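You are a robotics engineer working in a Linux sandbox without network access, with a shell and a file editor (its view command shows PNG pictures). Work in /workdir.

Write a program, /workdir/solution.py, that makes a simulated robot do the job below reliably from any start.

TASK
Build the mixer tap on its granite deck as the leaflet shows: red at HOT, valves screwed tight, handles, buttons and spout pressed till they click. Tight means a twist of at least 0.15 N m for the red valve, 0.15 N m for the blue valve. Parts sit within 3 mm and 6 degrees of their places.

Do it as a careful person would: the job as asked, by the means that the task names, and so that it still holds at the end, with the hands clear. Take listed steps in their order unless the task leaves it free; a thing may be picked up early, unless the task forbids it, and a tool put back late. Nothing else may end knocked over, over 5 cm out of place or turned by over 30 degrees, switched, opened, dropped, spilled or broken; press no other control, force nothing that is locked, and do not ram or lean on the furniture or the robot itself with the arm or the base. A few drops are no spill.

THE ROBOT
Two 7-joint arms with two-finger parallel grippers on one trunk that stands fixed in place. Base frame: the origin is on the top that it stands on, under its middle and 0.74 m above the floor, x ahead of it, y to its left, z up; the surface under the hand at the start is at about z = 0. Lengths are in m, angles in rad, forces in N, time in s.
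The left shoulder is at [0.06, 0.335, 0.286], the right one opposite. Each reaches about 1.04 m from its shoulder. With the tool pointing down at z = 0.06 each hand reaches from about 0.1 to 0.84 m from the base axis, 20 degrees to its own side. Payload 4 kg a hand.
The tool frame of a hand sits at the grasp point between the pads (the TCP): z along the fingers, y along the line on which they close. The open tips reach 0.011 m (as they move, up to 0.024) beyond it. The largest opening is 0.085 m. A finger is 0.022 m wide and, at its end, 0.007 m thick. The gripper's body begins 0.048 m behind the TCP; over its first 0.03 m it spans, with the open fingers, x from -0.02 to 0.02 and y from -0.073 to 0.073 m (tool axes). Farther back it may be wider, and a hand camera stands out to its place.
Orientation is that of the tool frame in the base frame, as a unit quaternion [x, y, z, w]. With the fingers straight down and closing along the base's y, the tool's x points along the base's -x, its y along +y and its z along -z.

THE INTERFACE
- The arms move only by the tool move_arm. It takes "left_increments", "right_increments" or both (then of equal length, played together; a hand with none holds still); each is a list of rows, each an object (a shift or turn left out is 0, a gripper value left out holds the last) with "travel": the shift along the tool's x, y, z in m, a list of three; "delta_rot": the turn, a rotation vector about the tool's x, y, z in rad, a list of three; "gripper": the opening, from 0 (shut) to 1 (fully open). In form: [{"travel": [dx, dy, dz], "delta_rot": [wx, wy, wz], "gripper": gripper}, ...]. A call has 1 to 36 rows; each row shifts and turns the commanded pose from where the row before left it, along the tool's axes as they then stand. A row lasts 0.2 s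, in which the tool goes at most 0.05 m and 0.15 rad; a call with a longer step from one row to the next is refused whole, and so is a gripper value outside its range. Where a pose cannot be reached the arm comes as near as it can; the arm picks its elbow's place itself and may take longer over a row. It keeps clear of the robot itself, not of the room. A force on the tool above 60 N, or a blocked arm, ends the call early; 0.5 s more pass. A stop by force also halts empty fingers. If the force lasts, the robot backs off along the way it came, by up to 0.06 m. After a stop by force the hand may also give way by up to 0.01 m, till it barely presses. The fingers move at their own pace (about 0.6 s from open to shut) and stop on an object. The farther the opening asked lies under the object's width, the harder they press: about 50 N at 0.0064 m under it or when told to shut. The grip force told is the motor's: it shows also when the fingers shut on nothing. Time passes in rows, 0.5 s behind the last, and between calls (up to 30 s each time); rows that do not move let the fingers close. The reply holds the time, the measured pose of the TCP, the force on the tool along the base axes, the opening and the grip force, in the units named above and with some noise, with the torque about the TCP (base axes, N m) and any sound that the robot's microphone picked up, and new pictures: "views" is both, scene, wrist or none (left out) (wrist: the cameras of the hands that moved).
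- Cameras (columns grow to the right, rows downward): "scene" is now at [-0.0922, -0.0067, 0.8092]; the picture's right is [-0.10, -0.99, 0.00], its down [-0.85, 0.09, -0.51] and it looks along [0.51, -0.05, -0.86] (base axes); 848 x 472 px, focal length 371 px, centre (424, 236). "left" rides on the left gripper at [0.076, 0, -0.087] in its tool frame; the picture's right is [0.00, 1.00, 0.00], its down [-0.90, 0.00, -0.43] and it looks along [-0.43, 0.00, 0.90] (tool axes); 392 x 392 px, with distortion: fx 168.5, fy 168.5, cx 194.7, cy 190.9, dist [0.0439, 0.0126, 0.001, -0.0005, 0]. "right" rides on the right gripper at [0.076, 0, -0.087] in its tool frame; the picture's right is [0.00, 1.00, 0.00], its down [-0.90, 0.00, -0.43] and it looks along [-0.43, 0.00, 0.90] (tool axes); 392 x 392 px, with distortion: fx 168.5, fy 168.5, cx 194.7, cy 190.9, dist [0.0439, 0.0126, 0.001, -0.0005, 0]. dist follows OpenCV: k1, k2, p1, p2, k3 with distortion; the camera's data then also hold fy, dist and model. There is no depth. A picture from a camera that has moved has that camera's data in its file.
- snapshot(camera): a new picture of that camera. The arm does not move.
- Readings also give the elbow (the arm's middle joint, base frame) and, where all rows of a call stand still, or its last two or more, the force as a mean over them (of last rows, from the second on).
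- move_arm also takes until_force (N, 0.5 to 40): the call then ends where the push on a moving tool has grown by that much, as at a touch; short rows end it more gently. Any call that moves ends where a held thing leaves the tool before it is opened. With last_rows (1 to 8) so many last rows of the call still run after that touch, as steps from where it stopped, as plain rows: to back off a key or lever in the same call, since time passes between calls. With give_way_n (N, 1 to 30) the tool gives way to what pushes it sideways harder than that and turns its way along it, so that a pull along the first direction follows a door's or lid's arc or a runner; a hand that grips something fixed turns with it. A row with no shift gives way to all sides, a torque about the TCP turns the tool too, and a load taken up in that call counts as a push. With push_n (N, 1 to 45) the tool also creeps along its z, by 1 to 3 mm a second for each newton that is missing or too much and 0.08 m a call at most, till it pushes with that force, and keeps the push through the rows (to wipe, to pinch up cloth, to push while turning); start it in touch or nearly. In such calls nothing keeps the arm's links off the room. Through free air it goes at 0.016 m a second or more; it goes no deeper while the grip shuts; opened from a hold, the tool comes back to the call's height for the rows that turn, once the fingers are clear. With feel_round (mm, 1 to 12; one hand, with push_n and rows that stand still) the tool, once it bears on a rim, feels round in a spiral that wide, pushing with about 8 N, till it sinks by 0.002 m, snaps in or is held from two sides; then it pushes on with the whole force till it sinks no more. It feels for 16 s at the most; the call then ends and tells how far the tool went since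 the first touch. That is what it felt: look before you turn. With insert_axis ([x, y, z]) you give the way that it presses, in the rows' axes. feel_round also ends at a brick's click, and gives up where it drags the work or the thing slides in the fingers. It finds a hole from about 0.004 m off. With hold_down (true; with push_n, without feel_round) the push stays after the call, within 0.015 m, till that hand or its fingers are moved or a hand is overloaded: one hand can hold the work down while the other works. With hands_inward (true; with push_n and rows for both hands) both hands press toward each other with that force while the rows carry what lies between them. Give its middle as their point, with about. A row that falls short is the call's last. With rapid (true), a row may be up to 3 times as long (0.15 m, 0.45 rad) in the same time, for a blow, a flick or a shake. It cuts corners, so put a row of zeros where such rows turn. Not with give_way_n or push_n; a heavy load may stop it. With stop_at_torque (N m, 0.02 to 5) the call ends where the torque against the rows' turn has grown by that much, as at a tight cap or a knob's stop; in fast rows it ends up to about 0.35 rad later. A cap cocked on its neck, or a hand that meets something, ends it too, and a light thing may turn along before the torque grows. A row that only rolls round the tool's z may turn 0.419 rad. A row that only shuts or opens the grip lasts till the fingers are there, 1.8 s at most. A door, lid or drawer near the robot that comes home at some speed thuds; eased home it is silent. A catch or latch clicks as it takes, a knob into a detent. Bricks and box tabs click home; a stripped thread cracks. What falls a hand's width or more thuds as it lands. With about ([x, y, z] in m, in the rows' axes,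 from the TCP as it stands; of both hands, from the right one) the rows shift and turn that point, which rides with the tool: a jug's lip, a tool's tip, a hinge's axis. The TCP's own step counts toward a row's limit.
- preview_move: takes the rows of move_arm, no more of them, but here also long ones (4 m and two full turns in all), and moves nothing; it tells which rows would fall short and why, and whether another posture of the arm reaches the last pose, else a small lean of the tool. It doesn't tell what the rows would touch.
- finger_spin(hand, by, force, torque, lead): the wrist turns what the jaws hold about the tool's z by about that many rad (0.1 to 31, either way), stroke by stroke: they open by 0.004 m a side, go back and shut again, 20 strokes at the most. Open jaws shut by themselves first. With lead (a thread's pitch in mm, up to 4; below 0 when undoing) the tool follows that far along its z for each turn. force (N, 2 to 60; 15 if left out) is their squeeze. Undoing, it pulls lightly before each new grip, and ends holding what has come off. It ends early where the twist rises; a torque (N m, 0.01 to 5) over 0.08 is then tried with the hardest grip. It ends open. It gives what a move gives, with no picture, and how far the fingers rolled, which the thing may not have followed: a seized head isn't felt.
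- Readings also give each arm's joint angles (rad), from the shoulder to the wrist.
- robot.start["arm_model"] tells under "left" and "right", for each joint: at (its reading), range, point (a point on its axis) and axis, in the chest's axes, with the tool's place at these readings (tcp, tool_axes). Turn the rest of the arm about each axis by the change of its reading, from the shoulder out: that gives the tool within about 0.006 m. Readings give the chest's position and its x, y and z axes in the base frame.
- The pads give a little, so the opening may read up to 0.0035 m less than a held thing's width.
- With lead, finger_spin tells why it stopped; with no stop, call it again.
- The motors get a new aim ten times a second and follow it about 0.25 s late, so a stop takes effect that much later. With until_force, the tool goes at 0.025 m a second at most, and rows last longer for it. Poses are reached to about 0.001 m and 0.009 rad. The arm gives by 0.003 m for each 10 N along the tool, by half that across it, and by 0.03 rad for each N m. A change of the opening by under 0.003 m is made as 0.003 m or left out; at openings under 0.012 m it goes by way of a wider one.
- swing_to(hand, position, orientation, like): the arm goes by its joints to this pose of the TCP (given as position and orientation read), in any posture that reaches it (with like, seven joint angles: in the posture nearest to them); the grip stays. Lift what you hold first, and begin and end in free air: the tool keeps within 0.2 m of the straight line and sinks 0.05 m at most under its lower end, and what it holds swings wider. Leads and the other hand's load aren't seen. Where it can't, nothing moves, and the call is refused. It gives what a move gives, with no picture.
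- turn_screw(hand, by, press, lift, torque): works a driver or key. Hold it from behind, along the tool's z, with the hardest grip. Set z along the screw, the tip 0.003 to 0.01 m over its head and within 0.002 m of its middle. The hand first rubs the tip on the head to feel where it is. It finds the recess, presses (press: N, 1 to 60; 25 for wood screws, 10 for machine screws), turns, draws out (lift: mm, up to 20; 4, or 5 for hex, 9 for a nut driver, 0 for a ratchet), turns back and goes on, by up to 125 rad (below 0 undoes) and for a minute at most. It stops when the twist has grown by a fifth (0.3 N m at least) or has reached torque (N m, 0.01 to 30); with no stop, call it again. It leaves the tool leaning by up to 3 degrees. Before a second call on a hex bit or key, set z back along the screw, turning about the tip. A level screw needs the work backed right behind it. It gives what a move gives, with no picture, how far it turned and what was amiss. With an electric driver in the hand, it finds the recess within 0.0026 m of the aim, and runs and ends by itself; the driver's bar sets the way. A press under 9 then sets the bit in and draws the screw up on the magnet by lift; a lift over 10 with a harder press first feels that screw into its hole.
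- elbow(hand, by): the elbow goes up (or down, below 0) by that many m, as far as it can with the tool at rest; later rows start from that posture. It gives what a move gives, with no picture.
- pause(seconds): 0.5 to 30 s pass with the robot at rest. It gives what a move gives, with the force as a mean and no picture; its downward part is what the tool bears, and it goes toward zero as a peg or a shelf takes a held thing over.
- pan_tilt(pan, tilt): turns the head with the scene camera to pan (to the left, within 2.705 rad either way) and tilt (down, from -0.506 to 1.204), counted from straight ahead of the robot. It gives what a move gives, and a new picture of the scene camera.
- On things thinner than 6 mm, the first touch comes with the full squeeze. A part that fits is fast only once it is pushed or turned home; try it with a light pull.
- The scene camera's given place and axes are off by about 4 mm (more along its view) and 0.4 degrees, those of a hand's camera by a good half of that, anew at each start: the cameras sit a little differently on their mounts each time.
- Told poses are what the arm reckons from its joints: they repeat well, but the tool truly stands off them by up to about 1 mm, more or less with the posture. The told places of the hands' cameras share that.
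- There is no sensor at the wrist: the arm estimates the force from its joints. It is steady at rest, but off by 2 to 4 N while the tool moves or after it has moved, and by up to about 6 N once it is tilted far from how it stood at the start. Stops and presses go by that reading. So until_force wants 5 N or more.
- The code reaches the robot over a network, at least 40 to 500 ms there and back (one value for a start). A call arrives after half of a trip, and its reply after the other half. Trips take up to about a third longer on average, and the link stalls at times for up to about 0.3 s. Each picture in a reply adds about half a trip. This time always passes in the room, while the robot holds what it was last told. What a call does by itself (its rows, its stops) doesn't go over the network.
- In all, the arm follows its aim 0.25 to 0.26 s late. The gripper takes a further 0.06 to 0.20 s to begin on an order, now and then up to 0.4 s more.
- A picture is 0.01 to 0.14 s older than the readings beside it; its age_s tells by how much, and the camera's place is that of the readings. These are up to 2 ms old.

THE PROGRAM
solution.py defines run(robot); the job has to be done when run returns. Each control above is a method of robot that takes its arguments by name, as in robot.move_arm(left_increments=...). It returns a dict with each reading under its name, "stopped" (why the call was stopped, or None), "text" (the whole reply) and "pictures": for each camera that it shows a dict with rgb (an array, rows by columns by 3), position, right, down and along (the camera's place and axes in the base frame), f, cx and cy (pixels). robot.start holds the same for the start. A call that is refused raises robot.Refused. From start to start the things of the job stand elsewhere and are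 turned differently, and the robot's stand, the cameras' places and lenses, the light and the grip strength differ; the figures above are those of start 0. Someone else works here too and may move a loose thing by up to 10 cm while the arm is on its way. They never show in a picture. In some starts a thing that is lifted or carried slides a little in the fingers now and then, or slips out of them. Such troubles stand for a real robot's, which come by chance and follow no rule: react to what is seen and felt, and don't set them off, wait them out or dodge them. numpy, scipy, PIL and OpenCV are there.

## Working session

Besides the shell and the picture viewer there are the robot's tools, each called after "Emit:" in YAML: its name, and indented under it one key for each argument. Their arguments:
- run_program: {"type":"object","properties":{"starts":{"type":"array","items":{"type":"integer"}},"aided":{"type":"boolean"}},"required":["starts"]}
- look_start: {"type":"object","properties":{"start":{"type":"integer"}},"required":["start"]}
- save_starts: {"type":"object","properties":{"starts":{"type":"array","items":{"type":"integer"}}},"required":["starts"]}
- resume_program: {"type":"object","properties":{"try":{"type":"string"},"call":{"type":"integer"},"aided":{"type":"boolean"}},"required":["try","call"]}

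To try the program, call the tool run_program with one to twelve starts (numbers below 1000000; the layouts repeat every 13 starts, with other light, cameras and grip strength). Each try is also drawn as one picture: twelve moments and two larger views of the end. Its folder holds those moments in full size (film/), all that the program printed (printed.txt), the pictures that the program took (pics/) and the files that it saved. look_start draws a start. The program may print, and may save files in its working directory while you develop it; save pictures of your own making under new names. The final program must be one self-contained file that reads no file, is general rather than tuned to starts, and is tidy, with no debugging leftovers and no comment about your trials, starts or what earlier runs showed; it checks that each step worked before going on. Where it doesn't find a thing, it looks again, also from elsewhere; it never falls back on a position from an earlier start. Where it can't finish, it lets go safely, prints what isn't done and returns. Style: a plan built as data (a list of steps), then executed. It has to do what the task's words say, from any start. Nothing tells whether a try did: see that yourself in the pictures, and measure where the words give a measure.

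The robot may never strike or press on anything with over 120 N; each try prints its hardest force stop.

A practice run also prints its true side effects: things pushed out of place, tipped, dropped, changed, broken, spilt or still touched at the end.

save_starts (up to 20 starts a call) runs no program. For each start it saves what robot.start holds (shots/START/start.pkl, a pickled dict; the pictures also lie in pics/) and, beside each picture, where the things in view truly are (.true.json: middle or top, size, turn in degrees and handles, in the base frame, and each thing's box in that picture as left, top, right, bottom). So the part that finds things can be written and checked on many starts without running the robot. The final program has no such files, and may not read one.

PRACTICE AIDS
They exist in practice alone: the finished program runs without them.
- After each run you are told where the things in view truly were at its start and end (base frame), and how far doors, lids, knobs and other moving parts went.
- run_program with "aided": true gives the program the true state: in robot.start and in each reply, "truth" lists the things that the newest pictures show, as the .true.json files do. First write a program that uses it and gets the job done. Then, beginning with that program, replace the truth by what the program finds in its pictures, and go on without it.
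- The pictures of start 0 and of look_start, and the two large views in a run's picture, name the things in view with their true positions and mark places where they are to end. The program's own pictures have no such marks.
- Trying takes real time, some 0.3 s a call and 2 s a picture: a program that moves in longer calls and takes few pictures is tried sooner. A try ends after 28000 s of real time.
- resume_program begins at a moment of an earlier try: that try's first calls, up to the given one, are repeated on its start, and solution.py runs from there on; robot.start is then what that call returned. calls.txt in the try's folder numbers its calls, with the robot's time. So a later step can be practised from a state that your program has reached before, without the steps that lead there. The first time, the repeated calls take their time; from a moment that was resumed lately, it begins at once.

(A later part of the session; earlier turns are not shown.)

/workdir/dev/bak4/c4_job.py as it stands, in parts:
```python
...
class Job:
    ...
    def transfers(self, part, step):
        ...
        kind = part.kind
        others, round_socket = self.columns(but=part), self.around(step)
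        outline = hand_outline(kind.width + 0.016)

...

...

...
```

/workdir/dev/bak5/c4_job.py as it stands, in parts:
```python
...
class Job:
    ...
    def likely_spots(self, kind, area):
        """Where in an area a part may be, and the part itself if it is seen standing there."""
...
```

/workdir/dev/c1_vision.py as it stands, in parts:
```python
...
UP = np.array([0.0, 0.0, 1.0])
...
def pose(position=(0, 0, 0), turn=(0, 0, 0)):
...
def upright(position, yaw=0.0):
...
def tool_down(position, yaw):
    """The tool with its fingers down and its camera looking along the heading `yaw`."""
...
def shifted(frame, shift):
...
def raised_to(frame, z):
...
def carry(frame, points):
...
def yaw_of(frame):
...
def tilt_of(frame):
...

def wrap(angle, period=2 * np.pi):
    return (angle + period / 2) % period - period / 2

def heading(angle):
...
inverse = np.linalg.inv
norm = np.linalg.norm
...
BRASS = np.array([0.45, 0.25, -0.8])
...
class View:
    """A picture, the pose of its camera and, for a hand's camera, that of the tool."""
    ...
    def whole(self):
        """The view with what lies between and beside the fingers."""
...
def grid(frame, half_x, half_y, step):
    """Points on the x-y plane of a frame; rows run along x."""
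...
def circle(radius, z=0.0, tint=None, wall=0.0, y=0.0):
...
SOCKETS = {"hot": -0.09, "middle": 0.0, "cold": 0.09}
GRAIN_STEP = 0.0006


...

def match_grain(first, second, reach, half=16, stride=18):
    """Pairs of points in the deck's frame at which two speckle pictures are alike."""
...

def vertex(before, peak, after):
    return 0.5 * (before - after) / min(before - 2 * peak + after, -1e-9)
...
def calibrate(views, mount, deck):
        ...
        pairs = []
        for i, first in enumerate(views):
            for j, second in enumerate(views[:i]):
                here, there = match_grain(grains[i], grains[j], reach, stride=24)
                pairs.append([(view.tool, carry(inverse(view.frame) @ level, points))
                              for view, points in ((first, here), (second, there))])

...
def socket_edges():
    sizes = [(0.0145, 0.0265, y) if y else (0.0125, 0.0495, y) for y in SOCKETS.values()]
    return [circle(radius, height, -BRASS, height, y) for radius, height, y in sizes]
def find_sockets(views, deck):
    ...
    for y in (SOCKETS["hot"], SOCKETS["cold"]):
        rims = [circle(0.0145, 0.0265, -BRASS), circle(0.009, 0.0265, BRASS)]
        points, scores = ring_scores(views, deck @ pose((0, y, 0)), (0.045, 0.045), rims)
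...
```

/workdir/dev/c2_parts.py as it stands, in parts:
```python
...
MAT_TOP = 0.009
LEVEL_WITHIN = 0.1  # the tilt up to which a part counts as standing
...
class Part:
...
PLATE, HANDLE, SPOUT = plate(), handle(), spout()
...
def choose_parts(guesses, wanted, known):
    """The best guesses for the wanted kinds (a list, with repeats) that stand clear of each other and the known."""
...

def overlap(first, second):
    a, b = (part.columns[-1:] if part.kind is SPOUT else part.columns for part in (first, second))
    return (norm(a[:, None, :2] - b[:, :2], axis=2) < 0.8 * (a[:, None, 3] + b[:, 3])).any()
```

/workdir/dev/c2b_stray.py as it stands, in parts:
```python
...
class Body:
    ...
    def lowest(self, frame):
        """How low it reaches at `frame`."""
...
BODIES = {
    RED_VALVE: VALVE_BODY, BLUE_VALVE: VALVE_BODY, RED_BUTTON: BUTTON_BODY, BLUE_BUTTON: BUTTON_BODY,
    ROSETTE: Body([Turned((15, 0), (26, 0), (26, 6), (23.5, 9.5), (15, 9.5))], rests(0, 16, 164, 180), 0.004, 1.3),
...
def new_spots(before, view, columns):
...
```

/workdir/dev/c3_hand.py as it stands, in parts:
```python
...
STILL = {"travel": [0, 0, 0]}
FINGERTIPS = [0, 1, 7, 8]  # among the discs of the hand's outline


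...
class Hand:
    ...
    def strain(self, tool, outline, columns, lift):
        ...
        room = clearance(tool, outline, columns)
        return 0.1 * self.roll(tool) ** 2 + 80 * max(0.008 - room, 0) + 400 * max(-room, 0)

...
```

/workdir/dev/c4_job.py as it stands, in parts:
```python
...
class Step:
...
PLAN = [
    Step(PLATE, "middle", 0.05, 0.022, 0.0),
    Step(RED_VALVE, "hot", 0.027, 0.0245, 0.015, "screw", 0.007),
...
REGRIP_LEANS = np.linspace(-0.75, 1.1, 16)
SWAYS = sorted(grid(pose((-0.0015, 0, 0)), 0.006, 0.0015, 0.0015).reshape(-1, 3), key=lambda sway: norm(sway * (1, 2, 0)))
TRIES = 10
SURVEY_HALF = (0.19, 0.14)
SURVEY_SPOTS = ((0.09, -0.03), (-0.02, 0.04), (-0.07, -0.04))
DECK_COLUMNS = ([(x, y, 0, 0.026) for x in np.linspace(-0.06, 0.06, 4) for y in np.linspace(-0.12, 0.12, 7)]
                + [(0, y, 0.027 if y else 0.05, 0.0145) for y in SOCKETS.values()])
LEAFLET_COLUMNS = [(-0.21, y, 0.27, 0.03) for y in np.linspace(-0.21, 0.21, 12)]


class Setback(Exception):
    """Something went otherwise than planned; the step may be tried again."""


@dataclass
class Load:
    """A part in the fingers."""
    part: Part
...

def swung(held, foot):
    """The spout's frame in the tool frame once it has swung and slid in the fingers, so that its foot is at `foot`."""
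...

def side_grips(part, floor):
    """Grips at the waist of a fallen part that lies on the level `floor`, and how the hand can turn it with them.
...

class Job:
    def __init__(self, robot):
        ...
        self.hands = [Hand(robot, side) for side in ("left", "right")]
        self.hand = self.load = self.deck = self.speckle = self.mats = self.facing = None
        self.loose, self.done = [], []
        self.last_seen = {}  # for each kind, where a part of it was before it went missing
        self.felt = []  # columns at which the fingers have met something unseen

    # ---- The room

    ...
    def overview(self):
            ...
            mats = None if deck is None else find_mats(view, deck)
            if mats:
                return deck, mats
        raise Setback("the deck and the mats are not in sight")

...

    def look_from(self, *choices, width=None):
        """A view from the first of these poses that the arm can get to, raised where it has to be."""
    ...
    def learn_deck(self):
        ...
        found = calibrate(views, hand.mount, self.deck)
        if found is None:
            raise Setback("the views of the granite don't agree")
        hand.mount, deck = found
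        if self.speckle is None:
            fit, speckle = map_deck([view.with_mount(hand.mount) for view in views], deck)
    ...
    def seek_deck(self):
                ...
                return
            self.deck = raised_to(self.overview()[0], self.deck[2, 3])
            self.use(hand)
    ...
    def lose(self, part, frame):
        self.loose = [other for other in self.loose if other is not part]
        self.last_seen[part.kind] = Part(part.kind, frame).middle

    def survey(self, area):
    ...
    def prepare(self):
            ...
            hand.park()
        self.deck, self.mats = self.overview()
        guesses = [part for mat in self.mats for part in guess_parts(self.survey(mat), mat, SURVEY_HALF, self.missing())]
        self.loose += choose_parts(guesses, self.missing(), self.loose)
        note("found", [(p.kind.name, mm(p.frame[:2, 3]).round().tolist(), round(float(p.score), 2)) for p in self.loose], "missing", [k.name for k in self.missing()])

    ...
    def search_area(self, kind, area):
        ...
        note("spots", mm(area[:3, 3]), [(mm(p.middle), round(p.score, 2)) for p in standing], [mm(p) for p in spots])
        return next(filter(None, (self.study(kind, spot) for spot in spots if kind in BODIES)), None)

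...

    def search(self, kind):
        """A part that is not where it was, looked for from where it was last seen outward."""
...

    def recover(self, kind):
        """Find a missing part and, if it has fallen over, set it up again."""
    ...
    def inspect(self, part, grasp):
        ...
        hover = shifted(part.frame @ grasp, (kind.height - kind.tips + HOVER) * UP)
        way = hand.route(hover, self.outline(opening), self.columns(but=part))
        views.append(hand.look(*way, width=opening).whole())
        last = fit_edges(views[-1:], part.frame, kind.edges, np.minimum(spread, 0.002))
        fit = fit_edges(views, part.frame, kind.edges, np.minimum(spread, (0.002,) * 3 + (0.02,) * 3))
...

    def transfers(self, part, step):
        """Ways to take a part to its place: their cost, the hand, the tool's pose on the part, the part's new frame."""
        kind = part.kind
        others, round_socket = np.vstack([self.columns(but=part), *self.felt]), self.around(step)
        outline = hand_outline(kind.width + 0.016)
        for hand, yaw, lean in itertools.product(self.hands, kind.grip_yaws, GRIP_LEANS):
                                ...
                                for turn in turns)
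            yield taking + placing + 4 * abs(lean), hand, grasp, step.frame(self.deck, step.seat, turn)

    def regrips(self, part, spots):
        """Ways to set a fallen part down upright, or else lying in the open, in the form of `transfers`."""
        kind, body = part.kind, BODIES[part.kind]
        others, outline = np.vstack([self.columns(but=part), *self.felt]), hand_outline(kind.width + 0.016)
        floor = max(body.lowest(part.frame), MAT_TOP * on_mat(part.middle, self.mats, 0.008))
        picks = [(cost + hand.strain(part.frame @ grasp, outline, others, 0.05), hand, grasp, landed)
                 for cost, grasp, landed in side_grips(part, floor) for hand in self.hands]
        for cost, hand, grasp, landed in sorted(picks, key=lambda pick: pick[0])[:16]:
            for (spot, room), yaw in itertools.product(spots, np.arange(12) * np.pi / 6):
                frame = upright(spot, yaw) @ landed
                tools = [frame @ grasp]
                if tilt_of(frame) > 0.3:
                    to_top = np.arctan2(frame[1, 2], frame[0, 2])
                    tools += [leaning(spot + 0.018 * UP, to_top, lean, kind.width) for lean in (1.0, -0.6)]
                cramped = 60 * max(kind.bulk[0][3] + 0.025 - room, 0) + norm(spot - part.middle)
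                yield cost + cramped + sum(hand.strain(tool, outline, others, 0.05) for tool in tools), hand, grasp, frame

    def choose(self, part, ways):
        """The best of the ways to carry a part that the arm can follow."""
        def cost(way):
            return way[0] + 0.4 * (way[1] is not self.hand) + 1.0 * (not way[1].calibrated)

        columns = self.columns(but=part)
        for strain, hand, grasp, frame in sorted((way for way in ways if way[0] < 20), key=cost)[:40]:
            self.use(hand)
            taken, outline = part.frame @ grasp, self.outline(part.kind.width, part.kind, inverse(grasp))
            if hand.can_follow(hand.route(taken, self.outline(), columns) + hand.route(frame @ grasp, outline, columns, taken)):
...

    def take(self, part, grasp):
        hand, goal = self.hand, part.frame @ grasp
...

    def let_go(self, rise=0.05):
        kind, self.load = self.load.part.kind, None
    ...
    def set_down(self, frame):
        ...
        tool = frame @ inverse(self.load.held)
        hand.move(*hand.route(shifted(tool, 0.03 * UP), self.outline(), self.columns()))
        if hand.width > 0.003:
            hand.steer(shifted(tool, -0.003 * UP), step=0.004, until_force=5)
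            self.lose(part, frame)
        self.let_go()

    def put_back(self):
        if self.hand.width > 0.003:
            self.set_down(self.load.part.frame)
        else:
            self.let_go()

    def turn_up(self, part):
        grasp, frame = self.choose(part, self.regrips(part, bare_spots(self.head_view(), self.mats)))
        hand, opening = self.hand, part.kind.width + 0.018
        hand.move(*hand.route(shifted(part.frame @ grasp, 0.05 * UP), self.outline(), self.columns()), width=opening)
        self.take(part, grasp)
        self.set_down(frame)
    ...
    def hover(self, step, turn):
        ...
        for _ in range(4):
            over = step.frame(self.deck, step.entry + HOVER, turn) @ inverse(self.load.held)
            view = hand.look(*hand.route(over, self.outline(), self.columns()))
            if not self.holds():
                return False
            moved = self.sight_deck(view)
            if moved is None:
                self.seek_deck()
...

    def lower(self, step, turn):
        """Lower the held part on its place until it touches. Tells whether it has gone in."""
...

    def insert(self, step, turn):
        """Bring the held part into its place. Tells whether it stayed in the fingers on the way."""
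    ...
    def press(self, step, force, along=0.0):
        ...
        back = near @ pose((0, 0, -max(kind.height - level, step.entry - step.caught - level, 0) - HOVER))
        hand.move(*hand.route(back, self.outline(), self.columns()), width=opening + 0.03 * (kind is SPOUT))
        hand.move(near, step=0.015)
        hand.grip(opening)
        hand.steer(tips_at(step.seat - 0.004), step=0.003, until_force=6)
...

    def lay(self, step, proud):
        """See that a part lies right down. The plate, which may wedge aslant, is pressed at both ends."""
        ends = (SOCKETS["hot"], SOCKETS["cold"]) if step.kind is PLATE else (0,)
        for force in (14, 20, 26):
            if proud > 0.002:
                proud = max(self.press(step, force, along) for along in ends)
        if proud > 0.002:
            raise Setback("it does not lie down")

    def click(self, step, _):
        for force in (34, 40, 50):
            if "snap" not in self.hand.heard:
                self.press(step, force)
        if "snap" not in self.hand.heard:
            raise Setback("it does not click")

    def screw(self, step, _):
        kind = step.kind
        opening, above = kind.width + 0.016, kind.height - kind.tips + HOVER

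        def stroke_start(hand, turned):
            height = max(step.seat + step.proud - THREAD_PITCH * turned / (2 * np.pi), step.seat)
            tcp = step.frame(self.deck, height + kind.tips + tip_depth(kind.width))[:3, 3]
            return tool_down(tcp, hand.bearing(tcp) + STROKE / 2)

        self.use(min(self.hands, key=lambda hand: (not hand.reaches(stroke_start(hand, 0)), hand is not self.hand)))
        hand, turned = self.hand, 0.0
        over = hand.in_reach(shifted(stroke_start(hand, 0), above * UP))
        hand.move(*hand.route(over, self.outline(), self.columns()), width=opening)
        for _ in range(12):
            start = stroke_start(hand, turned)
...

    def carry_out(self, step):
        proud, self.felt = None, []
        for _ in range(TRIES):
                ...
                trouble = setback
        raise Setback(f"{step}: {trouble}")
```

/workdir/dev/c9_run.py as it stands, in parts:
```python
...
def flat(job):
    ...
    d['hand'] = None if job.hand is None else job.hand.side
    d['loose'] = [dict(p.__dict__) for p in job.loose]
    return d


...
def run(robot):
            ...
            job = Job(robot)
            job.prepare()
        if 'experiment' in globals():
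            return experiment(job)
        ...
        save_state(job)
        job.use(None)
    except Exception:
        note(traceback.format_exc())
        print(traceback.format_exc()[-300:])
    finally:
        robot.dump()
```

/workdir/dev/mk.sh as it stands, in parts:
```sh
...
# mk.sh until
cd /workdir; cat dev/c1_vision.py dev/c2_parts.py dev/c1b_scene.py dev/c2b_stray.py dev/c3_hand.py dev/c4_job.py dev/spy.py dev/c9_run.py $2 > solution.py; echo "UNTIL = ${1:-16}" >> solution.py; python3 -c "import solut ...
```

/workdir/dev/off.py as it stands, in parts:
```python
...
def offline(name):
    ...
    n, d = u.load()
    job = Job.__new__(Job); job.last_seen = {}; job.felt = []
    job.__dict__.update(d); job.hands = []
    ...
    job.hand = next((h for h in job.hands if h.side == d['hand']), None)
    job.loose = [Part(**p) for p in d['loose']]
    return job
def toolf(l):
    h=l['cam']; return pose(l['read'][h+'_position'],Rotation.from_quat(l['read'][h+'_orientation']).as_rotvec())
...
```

```bash
cd /workdir; mkdir -p dev/bak6; cp dev/c*.py dev/bak6/; python3 - <<'EOF'
import re
p='dev/c4_job.py'; s=open(p).read()
def rep(a,b,cnt=1):
    global s
    assert s.count(a)>=1, a
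    if cnt==1: assert s.count(a)==1, ('many',a)
    s=s.replace(a,b)

rep('''SWAYS = sorted(grid(pose((-0.0015, 0, 0)), 0.006, 0.0015, 0.0015).reshape(-1, 3), key=lambda sway: norm(sway * (1, 2, 0)))
''','''SWAYS = sorted(grid(pose((-0.0015, 0, 0)), 0.006, 0.0015, 0.0015).reshape(-1, 3), key=lambda sway: norm(sway * (1, 2, 0)))
SLIPS = sorted(grid(pose(), 0.0016, 0.0024, 0.0008).reshape(-1, 3), key=norm)[1:]
''')
rep('''DECK_COLUMNS = ([(x, y, 0, 0.026) for x in np.linspace(-0.06, 0.06, 4) for y in np.linspace(-0.12, 0.12, 7)]
                + [(0, y, 0.027 if y else 0.05, 0.0145) for y in SOCKETS.values()])
LEAFLET_COLUMNS = [(-0.21, y, 0.27, 0.03) for y in np.linspace(-0.21, 0.21, 12)]
''','''DECK_COLUMNS = ([(x, y, 0, 0.026) for x in np.linspace(-0.06, 0.06, 4) for y in np.linspace(-0.12, 0.12, 7)]
                + [(0, y, OUTER_RIM if y else MIDDLE_RIM, 0.0145) for y in SOCKETS.values()])
LEAFLET_COLUMNS = [(x, y, top, 0.028) for x, top in ((-0.215, 0.05), (-0.24, 0.12), (-0.28, 0.2), (-0.32, 0.27))
                   for y in np.linspace(-0.33, 0.24, 17)]  # it leans back, behind the row of mats and deck
''')
rep('''    """Something went otherwise than planned; the step may be tried again."""
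''','''    """Something went otherwise than planned; the step may be tried again."""


class Stuck(Exception):
    """The job can't go on."""
''')
a=s.index('def side_grips(part, floor):'); b=s.index('class Job:')
s=s[:a]+'''def span(kind, grasp):
    """How wide a part is between the fingers, with the tool at `grasp` on it."""
    return kind.height if abs(grasp[2, 1]) > 0.9 else kind.width


def fallen_grips(part, floor):
    """Grips on a fallen part that lies on the level `floor`, and how the hand can turn it with them.

    Held by its waist it can be stood up, laid down or left as it is; held by its ends, only left as it is.
    Gives their cost, the tool's pose on the part, and the part's frame as it is set down over the origin.
    """
    kind, body, axis = part.kind, BODIES[part.kind], part.frame[:3, 2]
    if abs(axis[2]) > 0.9:
        yaws = [yaw_of(part.frame) + yaw for yaw in kind.grip_yaws] + [top_heading(part.frame) + yaw for yaw in (0, np.pi)]
    else:
        yaws = top_heading(part.frame) + np.arange(4) * np.pi / 2
    for yaw, lean, tilt in itertools.product(yaws, REGRIP_LEANS, (0, body.lying, None)):
        x, y, endwise = abs(heading(yaw + np.pi / 2) @ part.frame[:3, :3])
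        by_waist = endwise < 0.2 and not (kind is HANDLE and abs(x - y) > 0.35)
        tool = tool_down(carry(part.frame, body.waist * UP) if by_waist else part.middle, yaw) @ pose(turn=(0, lean, 0))
        pitch = np.arctan2(np.cross(UP, axis) @ tool[:3, 1], axis[2])
        landing_lean = lean if tilt is None else lean + np.copysign(tilt, pitch) - pitch
        if not (by_waist or endwise > 0.92 and tilt is None) or not REGRIP_LEANS[0] <= landing_lean <= REGRIP_LEANS[-1]:
            continue
        turned = tool_down((0, 0, 0), 0) @ pose(turn=(0, landing_lean, 0))
        landed = turned @ inverse(tool) @ part.frame
        tips = 0.008 * tool[:3, 2]
        for up, room, slant in ((UP, tool[2, 3] - floor - 0.0015, lean),
                                (tool[:3, :3] @ turned[2, :3], 0.001 - body.lowest(landed), landing_lean)):
            tips += max(0.011 * abs(np.sin(slant)) - tips @ up - room, 0) * up
        shallow = max(0.004 + tips[2] - 0.011 * abs(np.sin(lean)), 0)
        still_to_do = 0 if tilt == 0 else 4 if tilt and axis[2] < -0.4 else 8
        cost = still_to_do + 600 * shallow + lean ** 2 + landing_lean ** 2 * (8 if kind is HANDLE and tilt == 0 else 1)
        grasp = inverse(part.frame) @ shifted(tool, tips)
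        yield (cost, grasp @ pose((0, 0, -tip_depth(span(kind, grasp)))),
               shifted(landed, -np.append(carry(landed, kind.middle)[:2], body.lowest(landed))))


'''+s[b:]
rep('''        self.hand = self.load = self.deck = self.speckle = self.mats = self.facing = None
        self.loose, self.done = [], []
        self.last_seen = {}  # for each kind, where a part of it was before it went missing
        self.felt = []  # columns at which the fingers have met something unseen
''','''        self.hand = self.load = self.deck = self.speckle = self.mats = self.facing = None
        self.first_view = self.first_columns = None  # the bench as it was at the start
        self.loose, self.done = [], []
        self.trails = {step.kind: [] for step in PLAN}  # where a part of each kind was last known to be, latest first
        self.thwarted = []  # poses of the tool on the way to which the hand has met something unseen
''')
rep('''            if mats:
                return deck, mats
''','''            if mats:
                return view, deck, mats
''')
rep('raised_to(self.overview()[0], self.deck[2, 3])','raised_to(self.overview()[1], self.deck[2, 3])')
rep('''    def look_from(self, *choices, width=None):''','''    def approach(self, goal, but=None, width=None, **options):
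        """Go to a pose: briskly as long as there is room to spare, and the rest of the way by touch."""
        hand, outline, columns = self.hand, self.outline(width or self.hand.width), self.columns(but)
        roomy = lifted_clear(goal, outline, columns, 0.006)
        way = hand.route(roomy, outline, columns)
        if roomy[2, 3] > goal[2, 3]:
            if hand.move(*way, width=width) and not hand.move(goal, step=0.005, until_force=12):
                self.give_up_on(goal)
            way = []
        hand.move(*way, width=width, **options)

    def give_up_on(self, tool):
        self.thwarted.append(tool)
        self.hand.rise(0.05)
        raise Setback("the hand met something on its way down")

    def look_from(self, *choices, width=None):''')
rep('''        self.last_seen[part.kind] = Part(part.kind, frame).middle
''','''        middle = carry(frame, part.kind.middle)
        self.trails[part.kind] = [middle] + [point for point in self.trails[part.kind][:1] if norm((point - middle)[:2]) > 0.04]
''')
rep('''        self.deck, self.mats = self.overview()
''','''        self.first_view, self.deck, self.mats = self.overview()
''')
rep('''        self.loose += choose_parts(guesses, self.missing(), self.loose)
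''','''        self.loose = choose_parts(guesses, self.missing(), [])
        self.first_columns = self.columns()
''')
a=s.index('    def search(self, kind):'); b=s.index('    def recover(self, kind):')
s=s[:a]+'''    def likely_spots(self, kind):
        """Where a missing part was last, and then where the head sees something new."""
        trail = [self.ground(point) for point in self.trails[kind]]
        yield from trail
        spots = new_spots(self.first_view, self.head_view(), np.vstack([self.first_columns, self.columns()]))
        note("new", [mm(spot) for spot in spots])
        yield from sorted(spots, key=lambda spot: norm(spot - (trail or [0])[0]))[:4]

    def search(self, kind):
        """A part that is not where it was, looked for from where it was last outward."""
        if kind not in (PLATE, SPOUT) and (part := first(self.study(kind, spot) for spot in self.likely_spots(kind))):
            return part
        beside_deck = [raised_to(self.deck @ upright((x, y, 0), np.pi / 2 * bool(x)), 0)
                       for x, y in ((0, -0.2), (0, 0.2), (-0.15, 0), (0.17, 0))]
        areas = self.mats + [self.deck] + beside_deck + [mat @ pose((0, y, 0)) for mat in self.mats for y in (-0.15, 0.15)]
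        if self.trails[kind]:
            last = self.ground(self.trails[kind][0])
            areas.sort(key=lambda area: norm(area[:2, 3] - last[:2]))
            if not last[2]:
                areas.insert(0, upright(last, yaw_of(self.deck)))
        for area in areas + [area @ upright((0, 0, 0), 0.6) for area in areas[:5]]:
            with suppress(Setback):
                if part := self.search_area(kind, area):
                    return part
        raise Stuck(f"the {kind.name} is not found")

'''+s[b:]
rep('return next(filter(None, (self.study(kind, spot) for spot in spots if kind in BODIES)), None)','return first(self.study(kind, spot) for spot in spots if kind in BODIES)')
rep('''def swung(held, foot):''','''def first(results):
    return next(filter(None, results), None)


def swung(held, foot):''')
rep('''        way = hand.route(hover, self.outline(opening), self.columns(but=part))
        views.append(hand.look(*way, width=opening).whole())
''','''        self.approach(hover, part, opening, still=1, views="wrist")
        views.append(hand.view().whole())
''')
rep('''    def transfers(self, part, step):''','''    def misgiving(self, tool):
        return 3 * sum(norm(tool - tried) < 0.4 for tried in self.thwarted)

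    def transfers(self, part, step):''')
rep('''        others, round_socket = np.vstack([self.columns(but=part), *self.felt]), self.around(step)
''','''        others, round_socket = self.columns(but=part), self.around(step)
''')
rep('''            yield taking + placing + 4 * abs(lean), hand, grasp, step.frame(self.deck, step.seat, turn)
''','''            cost = taking + placing + 4 * abs(lean) + self.misgiving(part.frame @ grasp)
            yield cost, hand, grasp, step.frame(self.deck, step.seat, turn)
''')
a=s.index('    def regrips(self, part, spots):'); b=s.index('    def choose(self, part, ways):')
s=s[:a]+'''    def regrips(self, part, spots):
        """Ways to set a fallen part down upright, or else in the open, in the form of `transfers`."""
        kind, others = part.kind, self.columns(but=part)
        floor = max(BODIES[kind].lowest(part.frame), MAT_TOP * on_mat(part.middle, self.mats, 0.008))

        def strain(hand, tool, width):
            return hand.strain(tool, hand_outline(width + 0.016), others, 0.05)

        picks = [(cost + strain(hand, part.frame @ grasp, span(kind, grasp)) + self.misgiving(part.frame @ grasp), hand, grasp, landed)
                 for cost, grasp, landed in fallen_grips(part, floor) for hand in self.hands]
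        for cost, hand, grasp, landed in sorted((pick for pick in picks if pick[0] < np.inf), key=lambda pick: pick[0])[:24]:
            for (spot, room), yaw in itertools.product(spots, np.arange(12) * np.pi / 6):
                frame = upright(spot, yaw) @ landed
                total = cost + strain(hand, frame @ grasp, span(kind, grasp))
                if total < np.inf and tilt_of(frame) > 0.3:
                    next_yaw = top_heading(frame) if frame[2, 2] > -0.9 else yaw_of(frame @ grasp)
                    total += sum(strain(hand, leaning(spot + 0.018 * UP, next_yaw, lean, kind.width), kind.width) for lean in (1.0, -0.6))
                cramped = 60 * max(kind.bulk[0][3] + 0.025 - room, 0)
                yield total + cramped + norm(spot - part.middle), hand, grasp, frame

'''+s[b:]
rep('sorted((way for way in ways if way[0] < 20), key=cost)[:40]','sorted((way for way in ways if way[0] < np.inf), key=cost)[:40]')
rep('self.outline(part.kind.width, part.kind, inverse(grasp))','self.outline(span(part.kind, grasp), part.kind, inverse(grasp))')
a=s.index('    def take(self, part, grasp):'); b=s.index('    def let_go(self, rise=0.05):')
s=s[:a]+'''    def close_on(self, part, grasp):
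        hand, goal = self.hand, part.frame @ grasp
        self.lose(part, part.frame)
        if hand.steer(shifted(goal, 0.004 * UP), step=0.005, until_force=10):
            hand.steer(goal)
        elif (hand.tool - goal)[2, 3] > 0.006:
            self.give_up_on(goal)
        held = inverse(hand.tool) @ part.frame
        hand.grip(0)
        self.load = Load(part, shifted(held, (0, -carry(held, grasp[2, 3] * UP)[1], 0)), hand.width)
        if abs(hand.width - span(part.kind, grasp)) > (0.005 if tilt_of(part.frame) < LEVEL_WITHIN else 0.01):
            self.thwarted.append(goal)
            self.let_go()
            raise Setback("the fingers did not close on it as they should")

    def take(self, part, grasp):
        self.close_on(part, grasp)
        self.hand.rise(0.03)
        if not self.holds():
            raise Setback("it slipped in the fingers")

'''+s[b:]
rep('''        hand.move(*hand.route(shifted(tool, 0.03 * UP), self.outline(), self.columns()))
        if hand.width > 0.003:
            hand.steer(shifted(tool, -0.003 * UP), step=0.004, until_force=5)
            self.lose(part, frame)
        self.let_go()

    def put_back(self):
        if self.hand.width > 0.003:
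            self.set_down(self.load.part.frame)
        else:
            self.let_go()
''','''        if hand.width > 0.003:
            with suppress(Setback):
                self.approach(shifted(tool, 0.03 * UP))
        if hand.width > 0.003:
            hand.steer(shifted(tool, -0.003 * UP), step=0.004, until_force=5)
        self.lose(part, hand.tool @ self.load.held)
        self.let_go()

    def put_back(self):
        self.set_down(self.load.part.frame)
''')
rep('''        hand, opening = self.hand, part.kind.width + 0.018
        hand.move(*hand.route(shifted(part.frame @ grasp, 0.05 * UP), self.outline(), self.columns()), width=opening)
''','''        self.approach(shifted(part.frame @ grasp, 0.05 * UP), width=span(part.kind, grasp) + 0.017)
''')
rep('''            view = hand.look(*hand.route(over, self.outline(), self.columns()))
            if not self.holds():
                return False
            moved = self.sight_deck(view)
''','''            self.approach(over, still=1, views="wrist")
            if not self.holds():
                return False
            moved = self.sight_deck(hand.view())
''')
a=s.index('    def lower(self, step, turn):'); b=s.index('    def insert(self, step, turn):')
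s=s[:a]+'''    def holding_at(self, step, height, turn):
        return step.frame(self.deck, height, turn) @ inverse(self.load.held)

    def lower(self, step, turn):
        """Lower the held part on its place until it touches. Tells whether it has gone in."""
        self.hand.steer(self.holding_at(step, step.entry + 0.002, turn), step=0.005)
        self.hand.steer(self.holding_at(step, step.entry + 0.001, turn))
        if step.kind is not PLATE or self.jiggle(step, turn):
            self.hand.steer(self.holding_at(step, step.seat - 0.004, turn), step=0.004, until_force=6)
        note("foot", mm(self.height()))
        return self.height() < step.caught

    def jiggle(self, step, turn):
        """Twist the plate to and fro as it comes down on the outer sockets. Tells whether it got that far."""
        self.hand.steer(self.holding_at(step, OUTER_RIM + 0.003, turn), step=0.004, until_force=6)
        if self.height() > OUTER_RIM + 0.008:
            return False
        off = self.hand.aim[:3, 3] - self.hand.tool[:3, 3]
        return self.hand.move(*(shifted(self.holding_at(step, OUTER_RIM + 0.002 - 0.0002 * row, turn + 0.02 * np.sin(row * np.pi / 3)),
                                        off + 0.0005 * heading(0.45 * row)) for row in range(1, 37)))

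    def feel_in(self, step, turn):
        """Feel for the way in. The plate and the spout would swing in the fingers if they rubbed, so they are dabbed on."""
        if step.kind not in (PLATE, SPOUT):
            self.hand.push(10, 3, feel_round=5)
            note("felt", mm(self.height()))
            return self.height() < step.caught
        held = self.load.held
        for guess in [swung(held, sway) for sway in SWAYS] if step.kind is SPOUT else [held @ pose(slip) for slip in SLIPS]:
            self.load.held = guess
            if self.lower(step, turn):
                note("felt", mm((inverse(held) @ guess)[:3, 3]))
                return True
        self.load.held = held
        return False

'''+s[b:]
rep('''            over = step.frame(self.deck, step.entry + HOVER, turn) @ inverse(self.load.held)
            self.approach(over, still=1, views="wrist")
''','''            self.approach(self.holding_at(step, step.entry + HOVER, turn), still=1, views="wrist")
''')
rep('''        hand.move(*hand.route(back, self.outline(), self.columns()), width=opening + 0.03 * (kind is SPOUT))
        hand.move(near, step=0.015)
''','''        self.approach(back, width=opening + 0.03 * (kind is SPOUT))
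        hand.move(near, step=0.005, until_force=12)
''')
a=s.index('    def lay(self, step, proud):'); b=s.index('    def click(self, step, _):')
s=s[:a]+'''    def lay(self, step, proud):
        for force in (14, 20, 26):
            if proud > 0.002:
                proud = self.press(step, force)
        if proud > 0.002:
            raise Setback("it does not lie down")

    def bed(self, step, proud):
        """See that the plate lies right down at both ends. Where it has wedged aslant, level it and lower it anew."""
        if proud < 0.002:
            return
        hot, cold = (self.press(step, 12, SOCKETS[end]) for end in ("hot", "cold"))
        if max(hot, cold) < 0.002:
            return
        part = Part(PLATE, step.frame(self.deck, (hot + cold) / 2) @ pose(turn=((cold - hot) / (2 * SOCKETS["cold"]), 0, 0)))
        grasp, _ = self.choose(part, self.transfers(part, step))
        self.approach(shifted(part.frame @ grasp, 0.05 * UP), width=PLATE.width + 0.016)
        self.close_on(part, grasp)
        self.hand.steer(self.holding_at(step, max(hot, cold), 0), step=0.002, until_force=20)
        if self.jiggle(step, 0):
            self.hand.steer(self.holding_at(step, -0.004, 0), step=0.004, until_force=6)
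        self.facing = yaw_of(self.hand.tool) - yaw_of(self.deck)
        self.let_go(0)
        raise Setback("it does not lie down")

'''+s[b:]
rep('Step(PLATE, "middle", 0.05, 0.022, 0.0),','Step(PLATE, "middle", 0.05, 0.021, 0.0, "bed"),')
rep('''        hand.move(*hand.route(over, self.outline(), self.columns()), width=opening)
''','''        self.approach(over, width=opening)
''')
rep('proud, self.felt = None, []','proud, self.thwarted = None, []')
rep('''        raise Setback(f"{step}: {trouble}")''','''        raise Stuck(f"{step}: {trouble}")''')
open(p,'w').write(s)

p='dev/c1_vision.py'; s=open(p).read()
rep('''def wrap(angle''','''def top_heading(frame):
    """The heading toward which a frame's z is tilted."""
    return np.arctan2(frame[1, 2], frame[0, 2])


def wrap(angle''')
rep('''GRAIN_STEP = 0.0006
''','''OUTER_RIM, MIDDLE_RIM = 0.0265, 0.0495  # the sockets' heights
GRAIN_STEP = 0.0006
''')
rep('sizes = [(0.0145, 0.0265, y) if y else (0.0125, 0.0495, y)','sizes = [(0.0145, OUTER_RIM, y) if y else (0.0125, MIDDLE_RIM, y)')
rep('[circle(0.0145, 0.0265, -BRASS), circle(0.009, 0.0265, BRASS)]','[circle(0.0145, OUTER_RIM, -BRASS), circle(0.009, OUTER_RIM, BRASS)]')
rep('''        for i, first in enumerate(views):
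            for j, second in enumerate(views[:i]):''','''        for i, one in enumerate(views):
            for j, other in enumerate(views[:i]):''')
rep('for view, points in ((first, here), (second, there))])','for view, points in ((one, here), (other, there))])')
rep('def match_grain(first, second, reach','def match_grain(one, other, reach')
a=s.index('def match_grain('); b=s.index('def vertex(')
s=s[:a]+s[a:b].replace('first','one').replace('second','other')+s[b:]
open(p,'w').write(s)

p='dev/c2_parts.py'; s=open(p).read()
rep('def overlap(first, second):','def overlap(one, other):'); rep('for part in (first, second))','for part in (one, other))')
open(p,'w').write(s)

p='dev/c3_hand.py'; s=open(p).read()
rep('''        return 0.1 * self.roll(tool) ** 2 + 80 * max(0.008 - room, 0) + 400 * max(-room, 0)''','''        if room < -0.003:
            return np.inf
        return 0.1 * self.roll(tool) ** 2 + 80 * max(0.008 - room, 0) + 400 * max(-room, 0)''')
rep('FINGERTIPS = [0, 1, 7, 8]  # among the discs of the hand\'s outline\n','')
open(p,'w').write(s)
EOF
dev/mk.sh; grep -n "last_seen\|\.felt\|side_grips" dev/c[1-49]*_*.py | grep -v old; cat dev/t_rg.py | head -40
```

```text
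exec(open('/workdir/dev/off.py').read())
job = offline('023_start2_59')
kind = RED_VALVE; L=pickle.load(open("/workdir/runs/023_start2/log.pkl","rb")); hv=View(L[0]["pic"],camera_frame(L[0]["pic"]))
job.loose = [p for p in job.loose if p.kind is not kind]
print([ (p.kind.name, mm(p.frame[:2,3])) for p in job.loose if p.frame[1,3]<0])
spots = bare_spots(hv, job.mats); print(len(spots))
for yaw in np.radians(np.arange(0,360,45)):
    fr = upright((0,0,0),yaw) @ pose(turn=(0,np.radians(93),0))
    fr = shifted(fr, np.array([0.45,-0.24,0.009]) - np.append(carry(fr,kind.middle)[:2], BODIES[kind].lowest(fr)))
    part = Part(kind, fr)
    ways = sorted(job.regrips(part, spots), key=lambda w: w[0])
    up = [w for w in ways if tilt_of(w[3])<0.3]
    f = lambda w: (round(w[0],1), w[1].side, 'lean', round(np.arcsin((fr@w[2])[2,0]),2), round(np.arcsin((w[3]@w[2])[2,0]),2), 'tilt', round(np.degrees(tilt_of(w[3]))))
    print(round(np.degrees(yaw)), f(ways[0]), f(up[0]) if up else None)
```

```bash
cd /workdir; grep -c "def approach\|def jiggle\|def bed\|def fallen_grips\|class Stuck" dev/c4_job.py; python3 -c "import solution; print('ok')"; python3 -m pyflakes solution.py 2>/dev/null | head; tail -3 solution.py
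```

```text
5
ok
    finally:
        robot.dump()
UNTIL = 16
```

```bash
cd /workdir; python3 - <<'EOF'
p='dev/c4_job.py'; s=open(p).read()
def rep(a,b):
    global s
    assert s.count(a)==1, (s.count(a), a)
    s=s.replace(a,b)
a=s.index('    def carry_out(self, step):')
s=s[:a]+'''    # ---- Seeing it through

    def persist(self, aim, action, *arguments):
        """Try an action until it works, each time with empty hands."""
        for _ in range(TRIES):
            try:
                if self.load:
                    self.put_back()
                return action(*arguments)
            except (Setback, self.robot.Refused, ValueError) as setback:
                note("SETBACK", setback if isinstance(setback, Setback) else "Error " + traceback.format_exc())
                trouble = setback
        raise Stuck(f"{aim}: {trouble}")

    def carry_out(self, step):
        self.thwarted = []
        proud = self.persist(step, self.place, step)
        self.persist(step, getattr(self, step.finish), step, proud)
        self.done.append(step)

    def withdraw(self):
        with suppress(Stuck):
            self.persist("taking the hands away", self.use, None)


def run(robot):
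    job = Job(robot)
    try:
        job.persist("finding the deck and the parts", job.prepare)
        for step in PLAN:
            job.carry_out(step)
        print("The tap is built.")
    except Stuck as trouble:
        print(f"Stopped at {trouble}.")
        print("Not done:", ", ".join(str(step) for step in PLAN if step not in job.done))
    finally:
        job.withdraw()
'''
rep('''        self.first_view, self.deck, self.mats = self.overview()
''','''        self.first_view, deck, self.mats = self.overview()
        if self.speckle is None:
            self.deck = deck
        self.loose = []
''')
rep('''        if found is None:
            raise Setback("the views of the granite don't agree")
''','''        if found is None:
            self.deck = raised_to(self.overview()[1], self.deck[2, 3])
            raise Setback("the views of the granite don't agree")
''')
rep('raise Stuck(f"the {kind.name} is not found")','raise Stuck(f"the {kind.name}: it is not found")')
open(p,'w').write(s)
p='dev/c9_run.py'; s=open(p).read()
rep("            job.prepare()\n","            job.persist('prepare', job.prepare)\n")
rep('''        job.use(None)
    except Exception:
        note(traceback.format_exc())
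        print(traceback.format_exc()[-300:])
    finally:
''','''    except Exception:
        note(traceback.format_exc())
        print(traceback.format_exc()[-300:])
    finally:
        job.withdraw()
''')
rep('''    d['loose'] = [dict(p.__dict__) for p in job.loose]
''','''    d['loose'] = [dict(p.__dict__) for p in job.loose]
    d['first_view'] = (job.first_view.picture, job.first_view.frame)
''')
rep('''    job.loose = [Part(**p) for p in d['loose']]
''','''    job.loose = [Part(**p) for p in d['loose']]
    job.first_view = View(*d['first_view'])
''')
open(p,'w').write(s)
p='dev/off.py'; s=open(p).read()
rep("job.last_seen = {}; job.felt = []","job.thwarted = []")
open(p,'w').write(s)
EOF
cat > dev/final.sh <<'EOF'
#!/bin/bash
# builds the clean solution.py
cd /workdir; cat dev/c1_vision.py dev/c2_parts.py dev/c1b_scene.py dev/c2b_stray.py dev/c3_hand.py dev/c4_job.py | grep -v '^ *note(' > solution.py; python3 -c "import solution"
EOF
chmod +x dev/final.sh; dev/final.sh; dev/mk.sh; du -sh state runs; df -h /workdir | tail -1
```

```text
190M	state
4.3G	runs
/dev/vda        252G  6.3G   75G   8% /
```

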